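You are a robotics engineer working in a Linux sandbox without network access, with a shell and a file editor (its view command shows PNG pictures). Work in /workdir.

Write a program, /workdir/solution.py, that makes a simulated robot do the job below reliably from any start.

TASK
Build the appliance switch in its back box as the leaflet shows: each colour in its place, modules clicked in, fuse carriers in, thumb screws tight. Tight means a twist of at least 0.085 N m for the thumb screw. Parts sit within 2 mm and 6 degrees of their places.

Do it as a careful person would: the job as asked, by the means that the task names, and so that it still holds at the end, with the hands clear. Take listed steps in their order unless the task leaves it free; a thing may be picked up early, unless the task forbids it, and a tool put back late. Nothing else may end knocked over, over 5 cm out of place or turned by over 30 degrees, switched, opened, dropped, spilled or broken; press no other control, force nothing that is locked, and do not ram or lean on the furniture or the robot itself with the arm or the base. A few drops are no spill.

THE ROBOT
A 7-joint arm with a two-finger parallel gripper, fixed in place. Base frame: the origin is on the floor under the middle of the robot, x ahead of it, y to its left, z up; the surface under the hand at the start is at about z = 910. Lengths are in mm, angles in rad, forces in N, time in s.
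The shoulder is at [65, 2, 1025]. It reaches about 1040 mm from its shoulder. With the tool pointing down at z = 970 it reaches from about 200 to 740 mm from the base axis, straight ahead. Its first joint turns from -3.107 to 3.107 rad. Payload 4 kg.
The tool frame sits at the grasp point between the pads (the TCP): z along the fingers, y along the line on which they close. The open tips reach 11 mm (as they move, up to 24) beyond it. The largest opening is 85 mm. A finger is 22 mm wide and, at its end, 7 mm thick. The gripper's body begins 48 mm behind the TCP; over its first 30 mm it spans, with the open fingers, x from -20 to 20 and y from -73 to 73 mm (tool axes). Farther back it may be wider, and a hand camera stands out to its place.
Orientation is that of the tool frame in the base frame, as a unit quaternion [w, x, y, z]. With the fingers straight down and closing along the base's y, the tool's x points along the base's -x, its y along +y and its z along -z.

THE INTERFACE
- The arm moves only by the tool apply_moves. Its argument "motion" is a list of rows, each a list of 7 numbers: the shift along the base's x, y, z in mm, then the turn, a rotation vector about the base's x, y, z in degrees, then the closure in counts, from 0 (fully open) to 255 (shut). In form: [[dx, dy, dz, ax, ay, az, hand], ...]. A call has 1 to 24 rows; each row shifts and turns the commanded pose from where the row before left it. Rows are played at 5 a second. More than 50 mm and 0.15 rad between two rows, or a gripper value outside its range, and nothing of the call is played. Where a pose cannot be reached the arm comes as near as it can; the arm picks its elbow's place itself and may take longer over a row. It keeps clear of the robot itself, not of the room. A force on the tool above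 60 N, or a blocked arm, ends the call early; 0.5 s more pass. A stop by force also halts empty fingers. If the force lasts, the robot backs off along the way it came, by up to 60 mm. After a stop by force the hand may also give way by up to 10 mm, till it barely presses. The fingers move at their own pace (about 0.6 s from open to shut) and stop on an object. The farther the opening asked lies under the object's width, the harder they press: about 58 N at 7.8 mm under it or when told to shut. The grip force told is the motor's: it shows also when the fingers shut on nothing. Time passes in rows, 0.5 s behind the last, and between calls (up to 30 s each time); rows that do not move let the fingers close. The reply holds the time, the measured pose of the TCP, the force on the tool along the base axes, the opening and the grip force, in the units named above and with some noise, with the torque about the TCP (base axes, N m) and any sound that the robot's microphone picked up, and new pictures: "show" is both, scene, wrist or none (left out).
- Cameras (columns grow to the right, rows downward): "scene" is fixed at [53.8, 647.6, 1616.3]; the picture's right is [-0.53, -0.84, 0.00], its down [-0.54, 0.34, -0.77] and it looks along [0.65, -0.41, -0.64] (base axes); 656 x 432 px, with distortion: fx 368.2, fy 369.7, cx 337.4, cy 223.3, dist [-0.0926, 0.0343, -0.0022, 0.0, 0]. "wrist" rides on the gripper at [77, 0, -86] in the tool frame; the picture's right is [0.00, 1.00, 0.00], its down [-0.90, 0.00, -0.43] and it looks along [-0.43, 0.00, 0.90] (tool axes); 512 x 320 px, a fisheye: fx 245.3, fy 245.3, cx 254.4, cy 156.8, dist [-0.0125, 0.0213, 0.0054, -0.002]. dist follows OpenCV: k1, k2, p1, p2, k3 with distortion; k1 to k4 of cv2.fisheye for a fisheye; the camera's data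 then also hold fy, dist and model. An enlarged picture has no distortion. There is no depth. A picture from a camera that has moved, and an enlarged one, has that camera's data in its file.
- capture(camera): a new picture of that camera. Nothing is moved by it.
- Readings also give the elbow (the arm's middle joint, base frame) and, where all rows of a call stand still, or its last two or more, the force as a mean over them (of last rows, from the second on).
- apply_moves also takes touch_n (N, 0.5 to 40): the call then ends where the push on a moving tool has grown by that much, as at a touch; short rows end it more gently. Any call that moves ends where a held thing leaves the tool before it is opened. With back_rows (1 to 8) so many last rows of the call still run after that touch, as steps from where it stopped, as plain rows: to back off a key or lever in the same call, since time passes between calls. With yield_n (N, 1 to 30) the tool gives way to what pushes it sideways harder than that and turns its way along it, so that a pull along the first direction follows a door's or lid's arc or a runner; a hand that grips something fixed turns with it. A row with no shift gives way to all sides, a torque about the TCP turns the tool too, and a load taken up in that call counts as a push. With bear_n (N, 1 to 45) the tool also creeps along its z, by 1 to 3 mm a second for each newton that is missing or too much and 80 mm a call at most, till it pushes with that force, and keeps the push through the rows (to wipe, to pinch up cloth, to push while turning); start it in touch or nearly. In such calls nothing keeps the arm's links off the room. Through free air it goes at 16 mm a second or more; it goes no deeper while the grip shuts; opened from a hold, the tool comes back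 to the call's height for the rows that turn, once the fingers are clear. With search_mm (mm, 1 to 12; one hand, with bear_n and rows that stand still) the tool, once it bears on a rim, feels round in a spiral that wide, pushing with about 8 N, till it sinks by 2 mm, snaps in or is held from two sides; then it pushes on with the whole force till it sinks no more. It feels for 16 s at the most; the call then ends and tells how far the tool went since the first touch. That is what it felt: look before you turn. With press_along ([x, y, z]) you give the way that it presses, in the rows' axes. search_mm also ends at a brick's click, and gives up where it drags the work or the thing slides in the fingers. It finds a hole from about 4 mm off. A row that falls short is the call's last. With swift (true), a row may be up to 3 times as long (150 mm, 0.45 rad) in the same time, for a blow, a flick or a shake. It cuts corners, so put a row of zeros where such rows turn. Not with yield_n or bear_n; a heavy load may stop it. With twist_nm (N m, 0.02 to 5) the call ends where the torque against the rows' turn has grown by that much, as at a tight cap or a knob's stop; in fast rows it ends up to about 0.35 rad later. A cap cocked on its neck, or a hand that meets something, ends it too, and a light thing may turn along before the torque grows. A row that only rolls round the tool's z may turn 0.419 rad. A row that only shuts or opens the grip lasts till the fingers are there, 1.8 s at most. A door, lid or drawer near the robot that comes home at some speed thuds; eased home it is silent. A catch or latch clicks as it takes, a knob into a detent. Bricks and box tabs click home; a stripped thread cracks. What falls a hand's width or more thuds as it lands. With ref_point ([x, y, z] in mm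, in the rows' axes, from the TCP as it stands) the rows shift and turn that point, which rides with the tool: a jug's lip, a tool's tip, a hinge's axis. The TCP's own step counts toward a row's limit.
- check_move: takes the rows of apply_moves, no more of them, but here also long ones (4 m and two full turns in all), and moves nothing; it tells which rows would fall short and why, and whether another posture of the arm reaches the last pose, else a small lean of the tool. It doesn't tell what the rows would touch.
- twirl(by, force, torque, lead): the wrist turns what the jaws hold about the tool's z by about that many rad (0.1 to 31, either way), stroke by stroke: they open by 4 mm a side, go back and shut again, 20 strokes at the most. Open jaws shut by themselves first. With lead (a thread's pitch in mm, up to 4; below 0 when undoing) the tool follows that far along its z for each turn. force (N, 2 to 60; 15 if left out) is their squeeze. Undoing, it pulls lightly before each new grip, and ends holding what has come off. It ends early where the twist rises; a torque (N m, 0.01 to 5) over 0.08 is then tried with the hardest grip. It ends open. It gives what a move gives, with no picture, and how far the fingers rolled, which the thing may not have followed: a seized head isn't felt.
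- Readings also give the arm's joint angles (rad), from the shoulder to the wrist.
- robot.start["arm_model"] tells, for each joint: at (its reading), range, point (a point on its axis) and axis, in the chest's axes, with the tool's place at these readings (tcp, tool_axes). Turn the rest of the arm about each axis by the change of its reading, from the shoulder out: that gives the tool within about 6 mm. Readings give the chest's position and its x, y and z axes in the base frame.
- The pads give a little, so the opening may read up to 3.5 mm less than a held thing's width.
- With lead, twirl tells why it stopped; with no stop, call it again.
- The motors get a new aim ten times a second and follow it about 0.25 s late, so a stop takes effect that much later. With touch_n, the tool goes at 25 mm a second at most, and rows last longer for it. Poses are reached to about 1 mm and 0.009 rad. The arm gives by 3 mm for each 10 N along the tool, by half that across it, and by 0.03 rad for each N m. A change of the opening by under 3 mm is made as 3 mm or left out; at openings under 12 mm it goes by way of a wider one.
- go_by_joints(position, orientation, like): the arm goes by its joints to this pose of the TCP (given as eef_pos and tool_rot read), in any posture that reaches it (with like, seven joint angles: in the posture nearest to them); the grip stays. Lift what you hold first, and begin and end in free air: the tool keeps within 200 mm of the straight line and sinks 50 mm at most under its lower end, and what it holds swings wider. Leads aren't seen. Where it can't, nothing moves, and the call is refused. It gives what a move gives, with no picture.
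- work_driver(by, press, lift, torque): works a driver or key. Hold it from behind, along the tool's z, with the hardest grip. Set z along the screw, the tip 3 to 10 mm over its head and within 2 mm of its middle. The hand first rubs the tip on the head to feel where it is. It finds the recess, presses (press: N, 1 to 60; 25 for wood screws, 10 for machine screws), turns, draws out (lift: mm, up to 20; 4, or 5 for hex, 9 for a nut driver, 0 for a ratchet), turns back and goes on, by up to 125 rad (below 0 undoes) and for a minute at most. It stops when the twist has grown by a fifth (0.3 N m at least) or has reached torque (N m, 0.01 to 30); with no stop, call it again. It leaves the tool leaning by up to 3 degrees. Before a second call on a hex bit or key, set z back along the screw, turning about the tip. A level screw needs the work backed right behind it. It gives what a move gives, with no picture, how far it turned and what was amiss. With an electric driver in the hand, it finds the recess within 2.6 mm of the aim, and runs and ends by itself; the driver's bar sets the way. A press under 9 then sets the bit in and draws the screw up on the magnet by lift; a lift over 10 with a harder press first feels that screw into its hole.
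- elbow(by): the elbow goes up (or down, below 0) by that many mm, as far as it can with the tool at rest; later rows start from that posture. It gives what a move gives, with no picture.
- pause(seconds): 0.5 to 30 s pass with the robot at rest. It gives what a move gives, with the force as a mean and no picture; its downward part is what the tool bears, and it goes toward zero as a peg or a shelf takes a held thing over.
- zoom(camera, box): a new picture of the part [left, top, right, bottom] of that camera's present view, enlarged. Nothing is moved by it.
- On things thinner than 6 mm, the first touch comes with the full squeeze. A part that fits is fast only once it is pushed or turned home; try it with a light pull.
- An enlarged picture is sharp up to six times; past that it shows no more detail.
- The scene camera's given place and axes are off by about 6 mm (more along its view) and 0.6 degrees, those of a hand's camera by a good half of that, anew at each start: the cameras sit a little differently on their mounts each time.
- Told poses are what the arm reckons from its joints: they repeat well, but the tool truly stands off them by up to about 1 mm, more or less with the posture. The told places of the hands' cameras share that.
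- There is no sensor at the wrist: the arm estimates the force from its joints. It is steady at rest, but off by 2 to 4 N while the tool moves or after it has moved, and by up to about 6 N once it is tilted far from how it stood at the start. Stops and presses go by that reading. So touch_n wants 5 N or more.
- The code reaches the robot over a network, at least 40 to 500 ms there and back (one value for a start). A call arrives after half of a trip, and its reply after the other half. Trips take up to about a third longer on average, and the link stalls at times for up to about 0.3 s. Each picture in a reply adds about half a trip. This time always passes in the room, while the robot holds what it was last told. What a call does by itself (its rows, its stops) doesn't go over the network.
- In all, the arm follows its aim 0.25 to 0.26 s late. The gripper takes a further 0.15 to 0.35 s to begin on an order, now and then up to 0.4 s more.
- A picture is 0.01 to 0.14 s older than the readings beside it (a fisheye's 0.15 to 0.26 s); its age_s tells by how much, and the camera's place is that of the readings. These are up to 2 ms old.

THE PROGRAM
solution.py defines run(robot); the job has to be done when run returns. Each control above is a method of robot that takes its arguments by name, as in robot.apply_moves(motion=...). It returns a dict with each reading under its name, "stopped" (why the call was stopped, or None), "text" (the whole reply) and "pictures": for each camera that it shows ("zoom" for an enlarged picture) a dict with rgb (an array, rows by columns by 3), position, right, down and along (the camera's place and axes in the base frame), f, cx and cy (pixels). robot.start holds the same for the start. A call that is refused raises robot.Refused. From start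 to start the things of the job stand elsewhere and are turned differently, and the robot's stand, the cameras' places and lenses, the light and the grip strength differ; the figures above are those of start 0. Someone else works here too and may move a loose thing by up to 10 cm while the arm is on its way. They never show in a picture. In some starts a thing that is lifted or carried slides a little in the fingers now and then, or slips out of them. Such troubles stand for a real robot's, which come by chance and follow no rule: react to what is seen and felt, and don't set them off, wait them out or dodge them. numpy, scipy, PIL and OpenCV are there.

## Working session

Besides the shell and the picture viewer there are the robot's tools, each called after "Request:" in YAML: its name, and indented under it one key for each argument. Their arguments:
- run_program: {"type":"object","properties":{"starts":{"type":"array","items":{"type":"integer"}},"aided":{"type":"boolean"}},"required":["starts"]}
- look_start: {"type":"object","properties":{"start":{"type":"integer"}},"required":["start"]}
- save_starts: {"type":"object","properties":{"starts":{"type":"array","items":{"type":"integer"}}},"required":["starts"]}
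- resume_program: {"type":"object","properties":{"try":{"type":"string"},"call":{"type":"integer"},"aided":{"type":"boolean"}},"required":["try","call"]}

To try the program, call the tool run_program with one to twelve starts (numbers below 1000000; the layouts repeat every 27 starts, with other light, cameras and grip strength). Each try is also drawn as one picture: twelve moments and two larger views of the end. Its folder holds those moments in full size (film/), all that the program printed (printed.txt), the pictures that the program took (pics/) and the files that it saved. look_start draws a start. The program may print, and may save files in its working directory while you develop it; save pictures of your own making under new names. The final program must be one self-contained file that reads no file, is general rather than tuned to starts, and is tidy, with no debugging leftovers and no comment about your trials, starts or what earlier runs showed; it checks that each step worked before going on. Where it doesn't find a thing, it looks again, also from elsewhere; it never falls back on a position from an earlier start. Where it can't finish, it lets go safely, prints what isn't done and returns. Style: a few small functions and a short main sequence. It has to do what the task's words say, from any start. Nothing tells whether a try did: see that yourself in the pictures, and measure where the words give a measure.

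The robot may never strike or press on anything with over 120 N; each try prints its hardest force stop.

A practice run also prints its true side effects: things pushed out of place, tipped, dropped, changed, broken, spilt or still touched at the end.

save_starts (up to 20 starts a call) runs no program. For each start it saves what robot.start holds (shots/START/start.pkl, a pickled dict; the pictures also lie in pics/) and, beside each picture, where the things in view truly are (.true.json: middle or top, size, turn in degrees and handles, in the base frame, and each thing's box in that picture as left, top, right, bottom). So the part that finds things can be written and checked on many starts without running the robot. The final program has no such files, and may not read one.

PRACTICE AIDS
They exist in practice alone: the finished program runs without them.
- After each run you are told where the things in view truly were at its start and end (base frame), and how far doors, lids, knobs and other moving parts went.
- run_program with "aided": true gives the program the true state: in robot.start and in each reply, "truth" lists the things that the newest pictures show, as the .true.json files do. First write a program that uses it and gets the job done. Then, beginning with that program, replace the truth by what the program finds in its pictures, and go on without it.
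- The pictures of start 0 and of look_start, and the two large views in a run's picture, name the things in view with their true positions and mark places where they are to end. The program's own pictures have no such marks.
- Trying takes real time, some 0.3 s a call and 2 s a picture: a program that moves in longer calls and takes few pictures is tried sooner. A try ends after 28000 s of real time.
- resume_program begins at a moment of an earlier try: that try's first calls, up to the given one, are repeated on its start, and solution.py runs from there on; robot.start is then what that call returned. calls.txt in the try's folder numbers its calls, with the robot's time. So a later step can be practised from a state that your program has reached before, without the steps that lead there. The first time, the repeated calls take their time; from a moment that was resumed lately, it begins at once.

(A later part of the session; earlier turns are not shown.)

```bash
cd /workdir; wc -l runs/031_start155/log.txt; grep -v "\]    \." runs/031_start155/log.txt | awk -F'[][ ]' '$2>=150 && $2<=330' | cut -c1-220 | head -170
```

```text
2358 runs/031_start155/log.txt
[150 419s]   seen grid frame [109.4 177.6   3.6] up [ 0. -0.  1.] m 0.56 s 0.85  | grid f err [ 0.2 -1.5 -0.1]
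[150 419s]   seen thumb screw [113.5  45.9   7.2] up [ 0.  1. -0.] m 0.56 s 0.54  | thumb  err [-120.5  -52.1   -1.6]
[150 419s]   new thumb screw [163.7 166.7  11.3] up [ 0.   1.  -0.3] m 0.31 s 0.62  | thumb  err [ 0.7 -2.8  2.5]
[152 422s]   seen thumb screw [165.4 167.1  11.2] up [ 0.   1.  -0.2] m 0.35 s 0.62  | thumb  err [ 2.2 -3.7  2.4]
[154 426s]   seen thumb screw [163.9 167.6  11.2] up [ 0.   1.  -0.2] m 0.52 s 0.55  | thumb  err [ 1.4 -2.3  2.4]
[156 430s]   seen face plate [284.8 -34.1  25.4] up [-0.  0.  1.] m 0.77 s 0.79  | face p err [-0.8 -1.1 -0.4]
[156 430s]   seen fuse carrier [106.3  -9.1  11.7] up [-0.  0.  1.] m 0.68 s 0.69 ([0.18, -0.01], 0.5) | fuse c err [-0.7 -0.7 -0.1]
[156 430s]   seen thumb screw [113.9  46.8   7.2] up [ 0.  1. -0.] m 0.43 s 0.56  | thumb  err [-119.5  -51.8   -1.6]
[158 433s]   seen face plate [284.6 -34.   25.4] up [-0.  0.  1.] m 0.74 s 0.79  | face p err [-0.8 -0.9 -0.4]
[158 433s]   seen fuse carrier [106.   -8.7  11.6] up [0. 0. 1.] m 0.67 s 0.69 ([0.18, -0.01], 0.5) | fuse c err [-0.5 -0.3 -0.2]
[158 433s]   seen thumb screw [113.   45.2   7.1] up [ 0.  1. -0.] m 0.48 s 0.50  | thumb  err [-121.4  -52.2   -1.7]
[158 433s]   gone thumb screw [163.9 167.6  11.2] up [ 0.   1.  -0.2] m -0.16 s 0.48  | thumb  err [ 1.4 -2.3  2.4]
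[160 438s]   seen fuse carrier [106.4  -9.9  11.5] up [0. 0. 1.] m 0.72 s 0.63 ([0.18, -0.01], 0.5) | fuse c err [-1.1 -1.4 -0.3]
[160 438s]   seen fuse module [-93.8 131.4  11. ] up [ 1.  -0.   0.1] m 0.31 s 0.53 (0.0, 192) | fuse m err [ 0.3 -0.7 -1.8]
[160 438s]   seen red switch [-210.6   12.8   12.7] up [1.  0.  0.1] m 0.41 s 0.51 (0.81, 192) | red sw err [ 0.9 -1.2 -0.1]
[160 438s]   seen fuse module [-130.1 -108.7   12.2] up [1.  0.  0.1] m 0.48 s 0.61 (0.0, 192) | fuse m err [-0.8  0.1 -0.6]
[160 438s]   seen grid frame [109.3 176.    3.4] up [-0. -0.  1.] m 0.53 s 0.86  | grid f err [-1.1 -2.6 -0.4]
[160 438s]   seen thumb screw [115.3  42.6   7. ] up [0. 1. 0.] m 0.46 s 0.48  | thumb  err [-121.6  -55.8   -1.8]
[160 438s] plan grid frame [(0, 3, 1.2), (2, 3, 1.4)] 8
[162 444s]   seen grid frame [109.4 178.    3.7] up [-0.  0.  1.] m 0.59 s 0.89  | grid f err [ 0.5 -1.2 -0.1]
[162 444s]   new thumb screw [162.6 168.3   7. ] up [-0.  1. -0.] m 0.45 s 0.55  | thumb  err [ 1.  -0.9 -1.8]
[162 444s] plan thumb screw [(0, 34, 3.2), (7, 34, 3.2)] 46
[164 451s]   seen thumb screw [162.4 167.5   7. ] up [ 0.  1. -0.] m 0.35 s 0.58  | thumb  err [ 0.3 -1.3 -1.8]
[166 457s] take thumb screw 3.5 left 10.03 [ 0.01  0.15 -6.02  0.09 -0.15 -0.02]
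[168 460s] TROUBLE the thumb screw could not be gripped 
[171 466s] rummage grid frame 0.01 [-7.52 16.41 20.49]
[173 468s] rummage grid frame 0.01 [-12.88  15.86  19.93]
[175 470s]   seen fuse carrier [-150.9   69.7   11.3] up [0. 0. 1.] m 0.68 s 0.59 ([0.11, -0.01], 0.41) | fuse c err [ 0.3 -0.5 -0.5]
[175 470s]   seen fuse carrier [106.2  -9.5  11.5] up [0. 0. 1.] m 0.66 s 0.72 ([0.18, -0.01], 0.5) | fuse c err [-1.  -0.9 -0.3]
[175 470s]   seen fuse module [-93.9 131.6  10.8] up [ 1.  -0.   0.1] m 0.43 s 0.54 (0.0, 192) | fuse m err [ 0.4 -0.5 -2. ]
[175 470s]   seen thumb screw [113.1  44.3   7.1] up [0. 1. 0.] m 0.56 s 0.54  | thumb  err [-124.   -51.    -1.7]
[177 473s]   seen fuse carrier [-151.    69.2   11.2] up [-0.  0.  1.] m 0.74 s 0.72 ([0.11, -0.01], 0.41) | fuse c err [-0.1 -0.8 -0.6]
[177 473s]   seen fuse module [-93.7 131.1  10.9] up [ 1.  -0.   0.1] m 0.56 s 0.53 (0.0, 192) | fuse m err [ 0.3 -0.9 -1.9]
[177 473s]   seen red switch [-210.9   12.6   12.7] up [ 1.  -0.   0.1] m 0.59 s 0.59 (0.85, 192) | red sw err [ 0.6 -1.1 -0.1]
[177 473s]   seen yellow switch [-311.7   26.    11.4] up [1.  0.  0.1] m 0.51 s 0.59 (0.99, 192) | yellow err [ 1.1 -0.  -1.4]
[177 473s]   seen green switch [-249.5  -83.8   11.9] up [ 1.  -0.   0.1] m 0.60 s 0.51 (0.34, 72) | green  err [-0.1 -0.5 -0.9]
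[177 473s]   seen fuse module [-130.1 -108.7   12.2] up [1.  0.  0.1] m 0.71 s 0.72 (0.0, 192) | fuse m err [-0.8  0.1 -0.6]
[179 478s]   seen fuse carrier [-251.1  156.4   11.5] up [-0.  0.  1.] m 0.71 s 0.75 ([0.09, -0.01], 0.36) | fuse c err [ 0.4 -1.4 -0.3]
[179 478s]   seen fuse carrier [-151.1   68.8   11.2] up [-0.  0.  1.] m 0.72 s 0.66 ([0.11, -0.01], 0.41) | fuse c err [-0.4 -1.1 -0.6]
[179 478s]   seen fuse module [-313.7  126.2   11.8] up [1.  0.  0.1] m 0.58 s 0.60 (0.0, 192) | fuse m err [ 0.9 -1.1 -0.9]
[179 478s]   seen red switch [-211.4   12.2   12.6] up [ 1.  -0.   0.1] m 0.60 s 0.52 (0.94, 192) | red sw err [-0.  -1.  -0.2]
[179 478s]   seen yellow switch [-311.6   25.4   11.3] up [1.  0.  0.1] m 0.58 s 0.62 (1.0, 192) | yellow err [ 0.8 -0.5 -1.5]
[179 478s]   seen blue switch [-384.7   45.2   12.9] up [ 1.  -0.   0.1] m 0.53 s 0.53 (0.67, 56) | blue s err [ 1.4 -1.6  0.1]
[179 478s]   seen green switch [-249.2  -84.1   11.8] up [ 1.  -0.   0.1] m 0.72 s 0.53 (0.73, 192) | green  err [-0.1 -1.  -1. ]
[179 478s]   seen fuse module [-351.8  -99.9   12.6] up [1.  0.  0.1] m 0.59 s 0.64 (0.0, 192) | fuse m err [ 0.5 -0.2 -0.2]
[179 478s]   seen fuse module [-130.5 -109.    12.3] up [1.  0.  0.1] m 0.59 s 0.54 (0.0, 168) | fuse m err [-1.3  0.2 -0.5]
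[181 485s]   seen fuse carrier [-371.   115.9   11.3] up [-0.  0.  1.] m 0.69 s 0.78 ([0.12, -0.0], 0.64) | fuse c err [ 1.2 -1.6 -0.5]
[181 485s]   seen fuse module [-313.6  125.8   11.5] up [1.  0.  0.1] m 0.55 s 0.64 (0.0, 192) | fuse m err [ 0.7 -1.4 -1.2]
[181 485s]   seen yellow switch [-310.8   25.2   11.1] up [ 1.  -0.   0.1] m 0.56 s 0.58 (1.0, 192) | yellow err [ 1.2 -1.3 -1.7]
[181 485s]   seen blue switch [-384.6   44.5   13. ] up [1.  0.  0.1] m 0.55 s 0.49 (0.66, 151) | blue s err [ 1.  -2.2  0.2]
[181 485s]   seen green switch [-248.8  -84.4   11.7] up [ 1.  -0.   0.1] m 0.63 s 0.60 (0.88, 192) | green  err [ 0.  -1.4 -1.1]
[181 485s]   seen fuse module [-351.9 -100.5   12.6] up [1.  0.  0.1] m 0.64 s 0.58 (0.0, 192) | fuse m err [-0.  -0.5 -0.2]
[183 490s]   seen fuse carrier [-251.3  156.5   11.5] up [-0.  0.  1.] m 0.71 s 0.78 ([0.09, -0.01], 0.36) | fuse c err [ 0.3 -1.1 -0.3]
[183 490s]   seen fuse carrier [-151.1   68.3   11.1] up [-0.  0.  1.] m 0.68 s 0.64 ([0.11, -0.01], 0.41) | fuse c err [-0.8 -1.4 -0.7]
[183 490s]   seen fuse carrier [-371.9  116.1   11.3] up [-0.  0.  1.] m 0.63 s 0.77 ([0.12, -0.0], 0.64) | fuse c err [ 0.8 -0.9 -0.5]
[183 490s]   seen fuse module [-314.1  126.5   11.6] up [1.  0.  0.1] m 0.72 s 0.66 (0.0, 192) | fuse m err [ 0.8 -0.6 -1.2]
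[183 490s]   seen yellow switch [-311.9   24.6   11. ] up [1.  0.  0.1] m 0.65 s 0.63 (0.09, 72) | yellow err [-0.  -0.9 -1.8]
[185 495s]   seen fuse carrier [-251.2  156.7   11.4] up [-0.  0.  1.] m 0.72 s 0.67 ([0.09, -0.01], 0.36) | fuse c err [ 0.6 -1.  -0.3]
[185 495s]   seen fuse carrier [-151.2   68.8   11.1] up [-0.  0.  1.] m 0.77 s 0.65 ([0.11, -0.01], 0.41) | fuse c err [-0.5 -0.9 -0.7]
[185 495s]   seen fuse module [-93.8 130.3  11. ] up [ 1.  -0.   0.1] m 0.62 s 0.52 (0.0, 168) | fuse m err [-0.4 -1.5 -1.8]
[185 495s]   seen fuse module [-314.   126.8   11.6] up [1.  0.  0.1] m 0.56 s 0.52 (0.0, 192) | fuse m err [ 1.1 -0.5 -1.2]
[185 495s]   seen red switch [-211.4   12.8   12.6] up [ 1.  -0.   0.1] m 0.59 s 0.52 (0.96, 192) | red sw err [ 0.4 -0.6 -0.2]
[187 499s]   seen fuse module [-93.7 131.2  11. ] up [ 1.  -0.   0.1] m 0.49 s 0.59 (0.0, 192) | fuse m err [ 0.2 -0.9 -1.8]
[187 499s]   seen grid frame [111.1 176.1   3.8] up [-0.  0.  1.] m 0.57 s 0.80  | grid f err [-0.7 -1.7  0. ]
[187 499s]   seen thumb screw [165.3 165.1   6.9] up [-0.  1. -0.] m 0.21 s 0.61  | thumb  err [-1.4 -3.1 -1.9]
[189 503s]   seen fuse carrier [105.9  -8.8  11.4] up [-0.  0.  1.] m 0.32 s 0.68 ([0.18, -0.01], 0.5) | fuse c err [-0.7 -0.2 -0.4]
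[189 503s]   seen grid frame [111.  177.7   4.2] up [-0.  0.  1.] m 0.58 s 0.69  | grid f err [ 0.4 -0.6  0.4]
[189 503s]   seen thumb screw [113.7  46.6   7.1] up [0. 1. 0.] m 0.34 s 0.56  | thumb  err [-121.8  -49.8   -1.7]
[189 503s]   seen thumb screw [164.5 167.    6.8] up [-0.  1. -0.] m 0.51 s 0.62  | thumb  err [-0.6 -1.1 -1.9]
[193 510s]   seen thumb screw [163.3 168.1   6.8] up [-0.  1. -0.] m 0.55 s 0.51  | thumb  err [-0.7  0.5 -2. ]
[195 515s]   seen face plate [285.3 -34.2  25.5] up [-0.  0.  1.] m 0.78 s 0.69  | face p err [-0.5 -1.5 -0.3]
[197 518s]   seen face plate [284.8 -34.   25.6] up [0. 0. 1.] m 0.78 s 0.67  | face p err [-0.7 -1.  -0.2]
[197 518s]   seen fuse carrier [106.2  -8.6  11.4] up [0. 0. 1.] m 0.72 s 0.55 ([0.18, -0.01], 0.5) | fuse c err [-0.3 -0.3 -0.4]
[197 518s]   seen thumb screw [115.4  44.5   7. ] up [0. 1. 0.] m 0.50 s 0.53  | thumb  err [-122.1  -52.4   -1.8]
[197 518s]   gone thumb screw [163.3 168.1   6.8] up [-0.  1. -0.] m 0.04 s 0.46  | thumb  err [-0.7  0.5 -2. ]
[197 518s] rummage grid frame 0.44 [ 69.35 220.05  -2.33]
[201 529s] rummaged first 28 [0.41, 0.38, 0.29]
[201 529s] rummaged next [0.54]
[201 529s] rummaged next [0.54]
[201 529s] rummaged [0.54, 0.54, 0.54] 0.54
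[201 529s]   fallen grid frame [111.3 177.5   3.5] up [ 0. -0.  1.] m 0.00 s 0.00  | grid f err [ 0.5 -0.9 -0.3]
[203 563s]   seen fuse carrier [-150.4   68.9   11. ] up [-0.  0.  1.] m 0.77 s 0.69 ([0.11, -0.01], 0.41) | fuse c err [ 0.1 -1.4 -0.8]
[203 563s]   seen fuse module [-93.1 130.4  11. ] up [ 1.  -0.   0.1] m 0.60 s 0.52 (0.0, 171) | fuse m err [ 0.1 -1.9 -1.8]
[203 563s]   seen thumb screw [113.   44.2   6.9] up [0. 1. 0.] m 0.66 s 0.60  | thumb  err [-124.   -51.    -1.9]
[203 563s]   new thumb screw [164.7 164.1   6.9] up [ 0.  1. -0.] m 0.29 s 0.56  | thumb  err [-2.5 -3.3 -1.9]
[205 569s]   seen thumb screw [165.3 166.5   7. ] up [ 0.  1. -0.] m 0.57 s 0.57  | thumb  err [-0.4 -2.  -1.8]
[205 569s] plan grid frame [(0, 2, 1.2), (1, 2, 1.4)] 8
[205 569s] plan thumb screw [(0, 34, 3.2), (7, 34, 3.2)] 46
[205 569s] plan thumb screw [(0, 34, 3.2), (7, 34, 3.2)] 46
[205 569s] nudge thumb screw [165.3 166.5   7. ] up [-0.  1. -0.] m 0.57 s 0.57  | thumb  err [-0.4 -2.  -1.8] [ 15.8  -57.88   0.  ] 61.61 False
[209 599s] TROUBLE the thumb screw lay where it could not be gripped 
[212 604s] rummage thumb screw 0.06 [-9.52 16.48 19.96]
[214 606s] rummage thumb screw 0.03 [-30.35  60.97  20.35]
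[216 608s]   seen fuse carrier [-151.7   69.8   11. ] up [0. 0. 1.] m 0.67 s 0.63 ([0.11, -0.01], 0.41) | fuse c err [-0.2  0.1 -0.8]
[216 608s]   seen fuse carrier [105.8  -9.4  11.4] up [0. 0. 1.] m 0.62 s 0.74 ([0.18, -0.01], 0.5) | fuse c err [-1.2 -0.6 -0.4]
[216 608s]   seen fuse module [-94.5 131.6  10.9] up [ 1.  -0.   0.1] m 0.44 s 0.58 (0.0, 192) | fuse m err [ 0.  -0.  -1.9]
[216 608s]   seen thumb screw [112.8  44.5   6.9] up [0. 1. 0.] m 0.57 s 0.55  | thumb  err [-119.    -7.6    0.1]
[218 612s]   seen fuse carrier [-151.4   69.3   11. ] up [-0.  0.  1.] m 0.75 s 0.72 ([0.11, -0.01], 0.41) | fuse c err [-0.3 -0.5 -0.8]
[218 612s]   seen fuse module [-94. 131.  11.] up [ 1.  -0.   0.1] m 0.58 s 0.52 (0.0, 192) | fuse m err [-0.1 -0.8 -1.8]
[218 612s]   seen red switch [-211.2   12.8   12.6] up [ 1.  -0.   0.1] m 0.58 s 0.56 (0.85, 192) | red sw err [ 0.4 -0.7 -0.2]
[218 612s]   seen yellow switch [-312.1   26.1   11. ] up [1.  0.  0.1] m 0.52 s 0.59 (1.0, 192) | yellow err [ 0.9  0.4 -1.8]
[218 612s]   seen green switch [-249.6  -83.6   11.8] up [ 1.  -0.   0.1] m 0.59 s 0.51 (0.36, 64) | green  err [-0.1 -0.3 -1. ]
[218 612s]   seen fuse module [-130.4 -108.5   12.3] up [1.  0.  0.1] m 0.71 s 0.72 (0.0, 192) | fuse m err [-0.9  0.5 -0.5]
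[220 617s]   seen fuse carrier [-251.3  156.6   11.4] up [-0.  0.  1.] m 0.72 s 0.76 ([0.09, -0.01], 0.36) | fuse c err [ 0.4 -1.  -0.4]
[220 617s]   seen fuse carrier [-151.    69.2   11. ] up [-0.  0.  1.] m 0.73 s 0.67 ([0.11, -0.01], 0.41) | fuse c err [-0.1 -0.8 -0.8]
[220 617s]   seen fuse module [-314.   126.5   11.7] up [1.  0.  0.1] m 0.57 s 0.61 (0.0, 192) | fuse m err [ 1.  -0.7 -1.1]
[220 617s]   seen red switch [-211.4   12.5   12.5] up [ 1.  -0.   0.1] m 0.60 s 0.51 (0.94, 192) | red sw err [ 0.1 -0.8 -0.3]
[220 617s]   seen yellow switch [-311.8   25.6   11. ] up [1.  0.  0.1] m 0.58 s 0.62 (1.0, 192) | yellow err [ 0.8 -0.2 -1.7]
[220 617s]   seen blue switch [-384.9   45.3   13. ] up [1.  0.  0.1] m 0.52 s 0.51 (0.67, 56) | blue s err [ 1.3 -1.5  0.2]
[220 617s]   seen green switch [-249.   -84.    11.6] up [ 1.  -0.   0.1] m 0.72 s 0.55 (0.69, 192) | green  err [ 0.1 -1.  -1.1]
[220 617s]   seen fuse module [-351.9  -99.9   12.5] up [1.  0.  0.1] m 0.58 s 0.63 (0.0, 192) | fuse m err [ 0.4 -0.1 -0.2]
[220 617s]   seen fuse module [-130.4 -108.7   12.4] up [1.  0.  0.1] m 0.59 s 0.53 (0.0, 168) | fuse m err [-1.   0.4 -0.4]
[222 626s]   seen fuse carrier [-370.1  116.1   11.2] up [-0.  0.  1.] m 0.69 s 0.76 ([0.12, -0.0], 0.64) | fuse c err [ 2.1 -2.1 -0.6]
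[222 626s]   seen fuse module [-312.8  126.1   11.3] up [1.  0.  0.1] m 0.55 s 0.65 (0.0, 192) | fuse m err [ 1.4 -1.8 -1.4]
[222 626s]   seen yellow switch [-310.2   25.4   10.8] up [ 1.  -0.   0.1] m 0.57 s 0.57 (1.0, 192) | yellow err [ 1.7 -1.5 -2. ]
[222 626s]   seen blue switch [-384.    44.7   13. ] up [1.  0.  0.1] m 0.55 s 0.48 (0.63, 151) | blue s err [ 1.5 -2.6  0.2]
[222 626s]   seen green switch [-248.5  -84.4   11.6] up [1.  0.  0.1] m 0.63 s 0.60 (0.9, 192) | green  err [ 0.2 -1.6 -1.2]
[222 626s]   seen fuse module [-351.6 -100.2   12.6] up [1.  0.  0.1] m 0.64 s 0.58 (0.0, 192) | fuse m err [ 0.4 -0.6 -0.2]
[224 632s]   seen fuse carrier [-251.1  156.8   11.4] up [-0.  0.  1.] m 0.72 s 0.80 ([0.09, -0.01], 0.36) | fuse c err [ 0.7 -1.  -0.4]
[224 632s]   seen fuse carrier [-150.8   68.8   11. ] up [-0.  0.  1.] m 0.67 s 0.65 ([0.11, -0.01], 0.41) | fuse c err [-0.2 -1.3 -0.8]
[224 632s]   seen fuse carrier [-371.7  116.3   11.1] up [-0.  0.  1.] m 0.65 s 0.77 ([0.12, -0.0], 0.64) | fuse c err [ 1.  -0.9 -0.7]
[224 632s]   seen fuse module [-314.   126.7   11.5] up [1.  0.  0.1] m 0.71 s 0.69 (0.0, 192) | fuse m err [ 1.  -0.5 -1.3]
[224 632s]   seen fuse module [-312.1   26.5   10.6] up [1.  0.  0.1] m 0.65 s 0.63 (0.06, 72) | yellow err [ 1.2  0.6 -2.2]
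[226 637s]   seen fuse carrier [-250.7  157.1   11.5] up [-0.  0.  1.] m 0.71 s 0.64 ([0.09, -0.01], 0.36) | fuse c err [ 1.2 -1.1 -0.3]
[226 637s]   seen fuse carrier [-151.    69.1   10.9] up [-0.  0.  1.] m 0.75 s 0.64 ([0.11, -0.01], 0.41) | fuse c err [-0.2 -0.9 -0.9]
[226 637s]   seen fuse module [-93.4 130.6  11.1] up [ 1.  -0.   0.1] m 0.62 s 0.51 (0.0, 168) | fuse m err [ 0.  -1.5 -1.7]
[226 637s]   seen fuse module [-313.8  127.4   11.5] up [1.  0.  0.1] m 0.55 s 0.52 (0.0, 192) | fuse m err [ 1.7 -0.2 -1.3]
[226 637s]   seen red switch [-211.1   13.2   12.5] up [ 1.  -0.   0.1] m 0.59 s 0.52 (0.96, 192) | red sw err [ 0.8 -0.6 -0.3]
[228 641s]   seen fuse module [-94.1 131.2  11.1] up [ 1.  -0.   0.1] m 0.51 s 0.59 (0.0, 192) | fuse m err [ 0.  -0.5 -1.7]
[230 645s]   seen fuse carrier [105.9  -9.   11.4] up [-0.  0.  1.] m 0.31 s 0.68 ([0.18, -0.01], 0.5) | fuse c err [-0.8 -0.3 -0.4]
[230 645s]   seen thumb screw [113.7  46.6   6.9] up [0. 1. 0.] m 0.34 s 0.50  | thumb  err [-116.9   -6.8    0.1]
[230 645s]   new thumb screw [191.4 133.6   7.1] up [-0.  1. -0.] m 0.63 s 0.56  | thumb  err [-0.4 -0.7  0.3]
[232 648s]   seen thumb screw [192.1 133.1   7.1] up [-0.  1. -0.] m 0.66 s 0.64  | thumb  err [-0.3 -1.6  0.3]
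[232 648s] plan grid frame [(0, 2, 1.2), (1, 2, 1.4)] 8
[232 648s] plan thumb screw [(0, 8, 1.2), (24, 8, 1.2)] 75
[232 648s] plan thumb screw [(0, 8, 1.2), (24, 8, 1.2)] 75
[234 664s]   seen thumb screw [191.9 133.9   7.1] up [-0.  1. -0.] m 0.44 s 0.69  | thumb  err [ 0.2 -0.9  0.3]
[236 669s] take thumb screw 14 left 0.62 [-0.04  0.06  0.62  0.01  0.15  0.23]
[240 678s] put down thumb screw -0.25 [-163.08  135.55    7.07   61.68  -79.99  -79.99]
[242 680s] plan grid frame [(0, 2, 1.2), (1, 2, 1.4)] 8
[242 680s] plan thumb screw [(0, 15, 3.8), (33, 15, 2.2)] 70
[242 680s] plan thumb screw [(0, 15, 3.8), (33, 15, 2.2)] 70
[244 701s]   seen fuse carrier [106.  -10.4  11.5] up [-0.  0.  1.] m 0.63 s 0.78 ([0.18, -0.01], 0.5) | fuse c err [-1.8 -1.4 -0.3]
[244 701s]   seen thumb screw [113.6  46.1   6.9] up [-0.  1.  0.] m 0.42 s 0.77  | thumb  err [ 141.7 -276.1    0.1]
[246 706s] take thumb screw 14 left 0.58 [ 0.52 -0.17  0.19  0.16 -0.04 -0.08]
[250 713s] put down thumb screw -0.08 [227.68 147.57   7.07  41.56 101.02 101.02]
[252 716s] plan grid frame [(0, 2, 1.2), (1, 2, 1.4)] 8
[252 716s] plan thumb screw [(0, 9, 1.2), (2, 9, 1.2)] 53
[252 716s] plan thumb screw [(0, 9, 1.2), (2, 9, 1.2)] 53
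[254 729s]   seen thumb screw [240.2 159.8   7. ] up [0. 1. 0.] m 0.36 s 0.73  | thumb  err [ 311.6 -286.     0.2]
[256 734s] take thumb screw 14 left 0.32 [ 0.18  0.09  0.25  0.23 -0.26 -0.05]
[260 742s] put down thumb screw -0.02 [143.08  84.45   7.07  75.62  58.31  58.31]
[262 745s] plan grid frame [(0, 2, 1.2), (1, 2, 1.4)] 8
[262 745s] plan thumb screw [(0, 9, 1.2), (6, 9, 1.2)] 99
[262 745s] plan thumb screw [(0, 9, 1.2), (6, 9, 1.2)] 99
[264 760s]   seen thumb screw [159.7  80.1   7.1] up [-0.  1. -0.] m 0.42 s 0.68  | thumb  err [ 198.3 -284.8    0.3]
[266 765s] take thumb screw 14 left 1.24 [ 0.67 -0.31  1.   -0.04  0.16  0.28]
[270 774s] put down thumb screw -0.07 [   4.61  123.12    7.07   15.97 -119.12 -119.12]
[272 777s] plan grid frame [(0, 2, 1.2), (1, 2, 1.4)] 8
[272 777s] plan thumb screw [(0, 9, 1.2), (2, 9, 1.2)] 75
[272 777s] plan thumb screw [(0, 9, 1.2), (2, 9, 1.2)] 75
[274 797s]   seen thumb screw [  0.  140.8   7.1] up [ 0.  1. -0.] m 0.35 s 0.75  | thumb  err [ 129.  -128.7    0.3]
[276 802s] take thumb screw 14 left 0.48 [ 0.   -0.46  0.14 -0.04  0.06 -0.19]
[280 812s] put down thumb screw -0.21 [143.08  84.45   7.07  75.62  58.31  58.31]
[282 815s] plan grid frame [(0, 2, 1.2), (1, 2, 1.4)] 8
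[282 815s] plan thumb screw [(0, 9, 1.2), (6, 9, 1.2)] 99
[282 815s] plan thumb screw [(0, 9, 1.2), (6, 9, 1.2)] 99
[284 832s]   seen thumb screw [159.9  80.2   7.1] up [-0.  1.  0.] m 0.42 s 0.70  | thumb  err [ 198.5 -284.9    0.3]
[286 837s] take thumb screw 14 left 0.3 [-0.26 -0.08 -0.11 -0.1   0.02  0.27]
[290 846s] put down thumb screw -0.21 [   4.61  123.12    7.07   15.97 -119.12 -119.12]
```

```bash
cd /workdir; cat src/h_plan.py src/j_main.py
```

```text
# ---------------------------------------------------------------- planning

def resting_places(cell, part, near, *rests):
    """Poses for the part, in its steady rests and these, at roomy places in easy reach and back from the edge."""
    things, shape, places = cell.things(part), part.kind.shape, []
    points = carry(cell.bench, [(x, y, 0) for x in range(-380, 341, 20) for y in range(-40, 201, 20)])
    merits = np.array([gap(shift(point)[None] @ cuboid((-1, 1), (-1, 1), (0, 40)), things, min(shape.radius + 35, 70))
                       - max(abs(norm((point - SHOULDER)[:2]) - 450), 70) / 4 - norm(point - near) / 40
                       - max(0, 50 - carry(inv(cell.bench), point)[1]) / 3
                       for point in points])
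    rests += tuple(rest for rest, _ in part.kind.rests[:part.kind.steady])
    turns = [turn(Z, angle) @ rest for rest in rests for angle in range(0, 360, 30)]
    while len(places) < 5 * len(turns) and merits.max() > -40:
        spot = points[merits.argmax()]
        merits[norm(points - spot, axis=1) < 55] = -np.inf
        places += [T for T in (laid(shape, R, spot) for R in turns) if gap(T @ shape.cuboids, things) > 12]
    return places


def rides(screw, frame):
    """Whether the one is a screw that lies across the other, a grid frame."""
    return screw.kind is SCREWS and frame.kind is FRAMES and gap(raised(screw.cuboids, -7), frame.cuboids) < -1.5


def beneath(cell, part):
    return [frame for frame in cell.loose if rides(part, frame)]


def clearance(cell, part, tool, width):
    """How much room the hand has around the part, just clear of it, and on its way in."""
    tips, obstacles = tool @ fingers(width, width + 5), cell.obstacles(part, *beneath(cell, part))
    if lowest(tips) < cell.bench[2, 3] + 0.3:
        return 0
    return min(gap(tips, obstacles[1:]), *(gap(body(T, NOTHING), obstacles) - 2 for T in (tool, backed(tool, HOVER))))


def way_out(cell, part, grasp):
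    """Rows that take the gripped part up, sliding and turning it out first where something overhangs it; or None."""
    things, tool = cell.things(part, *beneath(cell, part)), part.T @ grasp.T
    cuboids = np.vstack([grown(part.cuboids, -1.5), tool @ fingers(grasp.width, grasp.width)])
    plate = np.vstack([NOTHING, *(other.cuboids for other in cell.loose if other.kind is PLATES and other is not part)])
    snug = min(0, gap(cuboids, things) - 0.1)
    slides = sorted(product((0, 20, 40, 60), (0, -15, 15, -30, 30), range(0, 360, 30)),
                    key=lambda slide: slide[0] + 2 * abs(slide[1]))
    for obstacles, (length, spin, angle) in product((np.vstack([things, grown(plate, 6)]), things), slides):
        moves = [shift(part.middle + 2 * Z + share * length * turn(Z, angle)[:3, 0]) @ turn(Z, share * spin)
                 @ shift(-part.middle) for share in (0.25, 0.5, 0.75, 1)]
        lifts, margin = [raised(moves[-1], z) for z in (6, 12, 18, 28, 43)], min((length + abs(spin)) / 5, 4)
        if (all(gap(M @ cuboids, obstacles) > margin for M in lifts[1:])
                and all(gap(M @ cuboids, obstacles) > snug for M in moves + lifts[:1])
                and leeway(np.array(moves + lifts) @ tool).min() > 0):
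            return [M @ tool for M in (moves + lifts if margin else lifts)]
    if all(gap(raised(cuboids, z), plate) > 0 for z in (12, 20, 28)):
        return line(tool, raised(tool, 45), 8)


def effort(tools):
    """The cost of tool poses by their tilt and their reach."""
    spare = np.minimum.reduce([leeway(T) for T in (tools, backed(tools, HOVER), raised(tools, 45))])
    down = -tools[..., 2, 2]
    return np.where((spare > 0.02) & (down > 0.3), 2 - down + 3 * (0.25 - spare).clip(0), np.inf)


def bite(part, tool, width):
    """How deep the part lies between the pads."""
    return -gap(tool @ cuboid((-11, 11), (-width / 2 - 2, width / 2 + 2), (-15, tip_reach(width)))[None], part.cuboids)


def skewed(cell, part):
    """The best free grasps that are a little askew, aside or shallow, for a part that cannot be met squarely."""
    found, skews = [], ((0, 0), (-13, 0), (13, 0), (0, -13), (0, 13))
    for grasp, (spin, tilt), aside in product(part.kind.grasps, skews, (0, -6, 6)):
        tool, tip, width = part.T @ grasp.T, tip_reach(grasp.width) - 5, grasp.width + 2 * bool(spin or tilt)
        T = backed(tool @ shift(aside, 0, tip) @ turn(tool[2, :3] * spin + X * tilt), tip)
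        for lift in (0, 1.5, 3, 4.5):
            tool = raised(T, lift)
            if T[2, 2] < -0.3 and bite(part, tool, width) > 3.4 and clearance(cell, part, tool, width) > 1:
                cost = grasp.cost + AWKWARD + lift + np.count_nonzero((spin, tilt, aside))
                found.append(Grasp(inv(part.T) @ tool, width, cost))
                break
    return sorted(found, key=lambda grasp: grasp.cost + effort(part.T @ grasp.T))[:80]


def equal_poses(part):
    """The poses that describe a part equally well: a screw is round, and its grasps take its y to point up."""
    if part.kind is not SCREWS:
        return [part.T]
    level = heading(part.T[2, 1::-1] * (1, -1))
    return [part.T @ turn(Z, level + spin) for spin in range(0, 360 if abs(part.T[2, 2]) > 0.8 else 1, 40)]


def plan(cell, part, seat=None):
    """The first hop of a part toward its seat, or else to a free place some way off; or None."""
    kind = part.kind
    seats = [raised(seat @ turn(Z, angle), kind.proud + 1) for angle in range(0, 360, kind.period) if seat is not None]
    for awkward in (False, True):  # the second round allows skewed grasps, and laying it down as it lies
        places = [T for T in resting_places(cell, part, part.middle, *[pose(part.T[:3, :3])] * awkward)
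                  if seats or norm((T - part.T)[:3, 3]) > 80]
        for part.T in equal_poses(part):
            choices = kind.finals + kind.grasps + (skewed(cell, part) if awkward else [])
            hop = first_hop(cell, part, seats, places, choices)
            if hop and way_out(cell, part, hop[0]):
                return hop


def first_hop(cell, part, seats, places, choices):
    """Finds the cheapest way through a graph whose nodes are poses and grasps. Gives its first grasp,
    the pose to put the part in, and whether that is the last."""
    poses = np.array([part.T, *seats, *places])
    costs = effort(poses[:, None] @ np.array([grasp.T for grasp in choices])) + [grasp.cost for grasp in choices]
    costs[1:len(seats) + 1, len(part.kind.finals):] = np.inf
    if beneath(cell, part):  # the frame is in the way of all but the shank
        costs[0, [grasp.width > 6 for grasp in choices]] = np.inf
    unchecked, n = np.ones(costs.shape, bool), len(poses)
    while n > 1:
        rows, columns = np.nonzero(np.isfinite(costs))
        graph = csr_matrix((costs[rows, columns], (rows, columns + n)), (n + len(choices),) * 2)
        totals, before = csgraph.dijkstra(graph, False, 0, True)
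        path = [1 + totals[1:len(seats) + 1 if seats else n].argmin()]
        if np.isinf(totals[path[0]]):
            break
        while path[0]:
            path.insert(0, before[path[0]])
        edges = [(min(pair), max(pair) - n) for pair in zip(path, path[1:])]
        if not any(unchecked[edge] for edge in edges):
            log('plan', part.kind.name, [(int(p), int(g), round(float(costs[p, g]), 1)) for p, g in edges], (~unchecked).sum())  # dev
            return choices[path[1] - n], poses[path[2]], len(path) == 3
        for p, g in filter(unchecked.__getitem__, edges):
            room = clearance(cell, part, poses[p] @ choices[g].T, choices[g].width)
            costs[p, g], unchecked[p, g] = costs[p, g] + 5 / room if room > 0.7 else np.inf, False
# ---------------------------------------------------------------- the job

ATTEMPTS, SEARCHES = 14, 5  # for each step: in all, and in a row without finding a part


def get_clear(cell):
    """Lifts the hand, and lays down what it still holds."""
    cell.rise()
    with suppress(Trouble):
        check_grip(cell)
    if cell.held:
        lay_down(cell)
    cell.arm.straighten()


def recover(cell, kind):
    """Gets the hand free, and looks for what is missing: on the box, on the work top and among the other things."""
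    get_clear(cell)
    search_box(cell)
    views = survey(cell)
    for sign in missing(cell):
        if alike(sign[0], kind) and views:
            search_clutter(cell, views, sign)
            survey(cell, cell.random.choice((-60, 60)))


def choose(cell, kind, seat, proud):
    """The part for a seat: one that is in it to within proud, else the nearest that has not failed too often."""
    for part in cell.parts:
        x, y, z = carry(inv(seat), part.T[:3, 3])
        if part.kind is kind and np.hypot(x, y) < 3 and abs(z) < proud and part.T[2, 2] > 0.97:
            part.T, part.seated, part.fallen = seat, True, False
            return part
    parts = [part for part in cell.loose if part.kind is kind or part.kind is MODULES and kind.host is FRAME]
    if not parts:
        for part in cell.loose:
            part.sure = part.sure and not alike(part.kind, kind)
        raise Trouble(f"no {kind.name} was found")
    return min(parts, key=lambda part: (part.faults // 2, not part.fallen, part.kind is not kind, not part.sure,
                                        norm((part.T - seat)[:3, 3])))


def fit_part(cell, kind, seat):
    """Does one step of the leaflet, and tries again where something goes wrong."""
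    misses = 0
    for attempt in range(ATTEMPTS):
        part = None
        try:
            if attempt:
                recover(cell, kind)
            part = choose(cell, kind, seat, kind.entry - 1 if attempt < 5 else kind.proud + 2)
            if part.fallen and not part.sure:
                move_part(cell, part)
                check_doubts(cell)
                part = choose(cell, kind, seat, 0)
            if not part.seated:
                move_part(cell, part, seat)
            return secure(cell, part)
        except Exception as trouble:
            log('TROUBLE', trouble, '' if isinstance(trouble, Trouble) else __import__('traceback').format_exc())  # dev
            misses = 0 if part else misses + 1
            if part:
                part.faults += 1
            if misses == SEARCHES or attempt == ATTEMPTS - 1:
                raise Trouble(trouble) from trouble
            print(f"Trying again, as {trouble}.")


def run(robot):
    cell, steps = Cell(robot), list(STEPS)
    try:
        find_bench(cell)
        place_leaflet(cell)
        cell.at_first = survey(cell, thorough=True)
        cell.before = overview(cell)
        while steps:
            fit_part(cell, steps[0][0], cell.bench @ steps[0][1])
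            steps.pop(0)
    except Trouble as trouble:
        print(f"Stopped, as {trouble}. Not fitted:", ", ".join(kind.name for kind, _ in steps))
    with suppress(Trouble):
        get_clear(cell)
```

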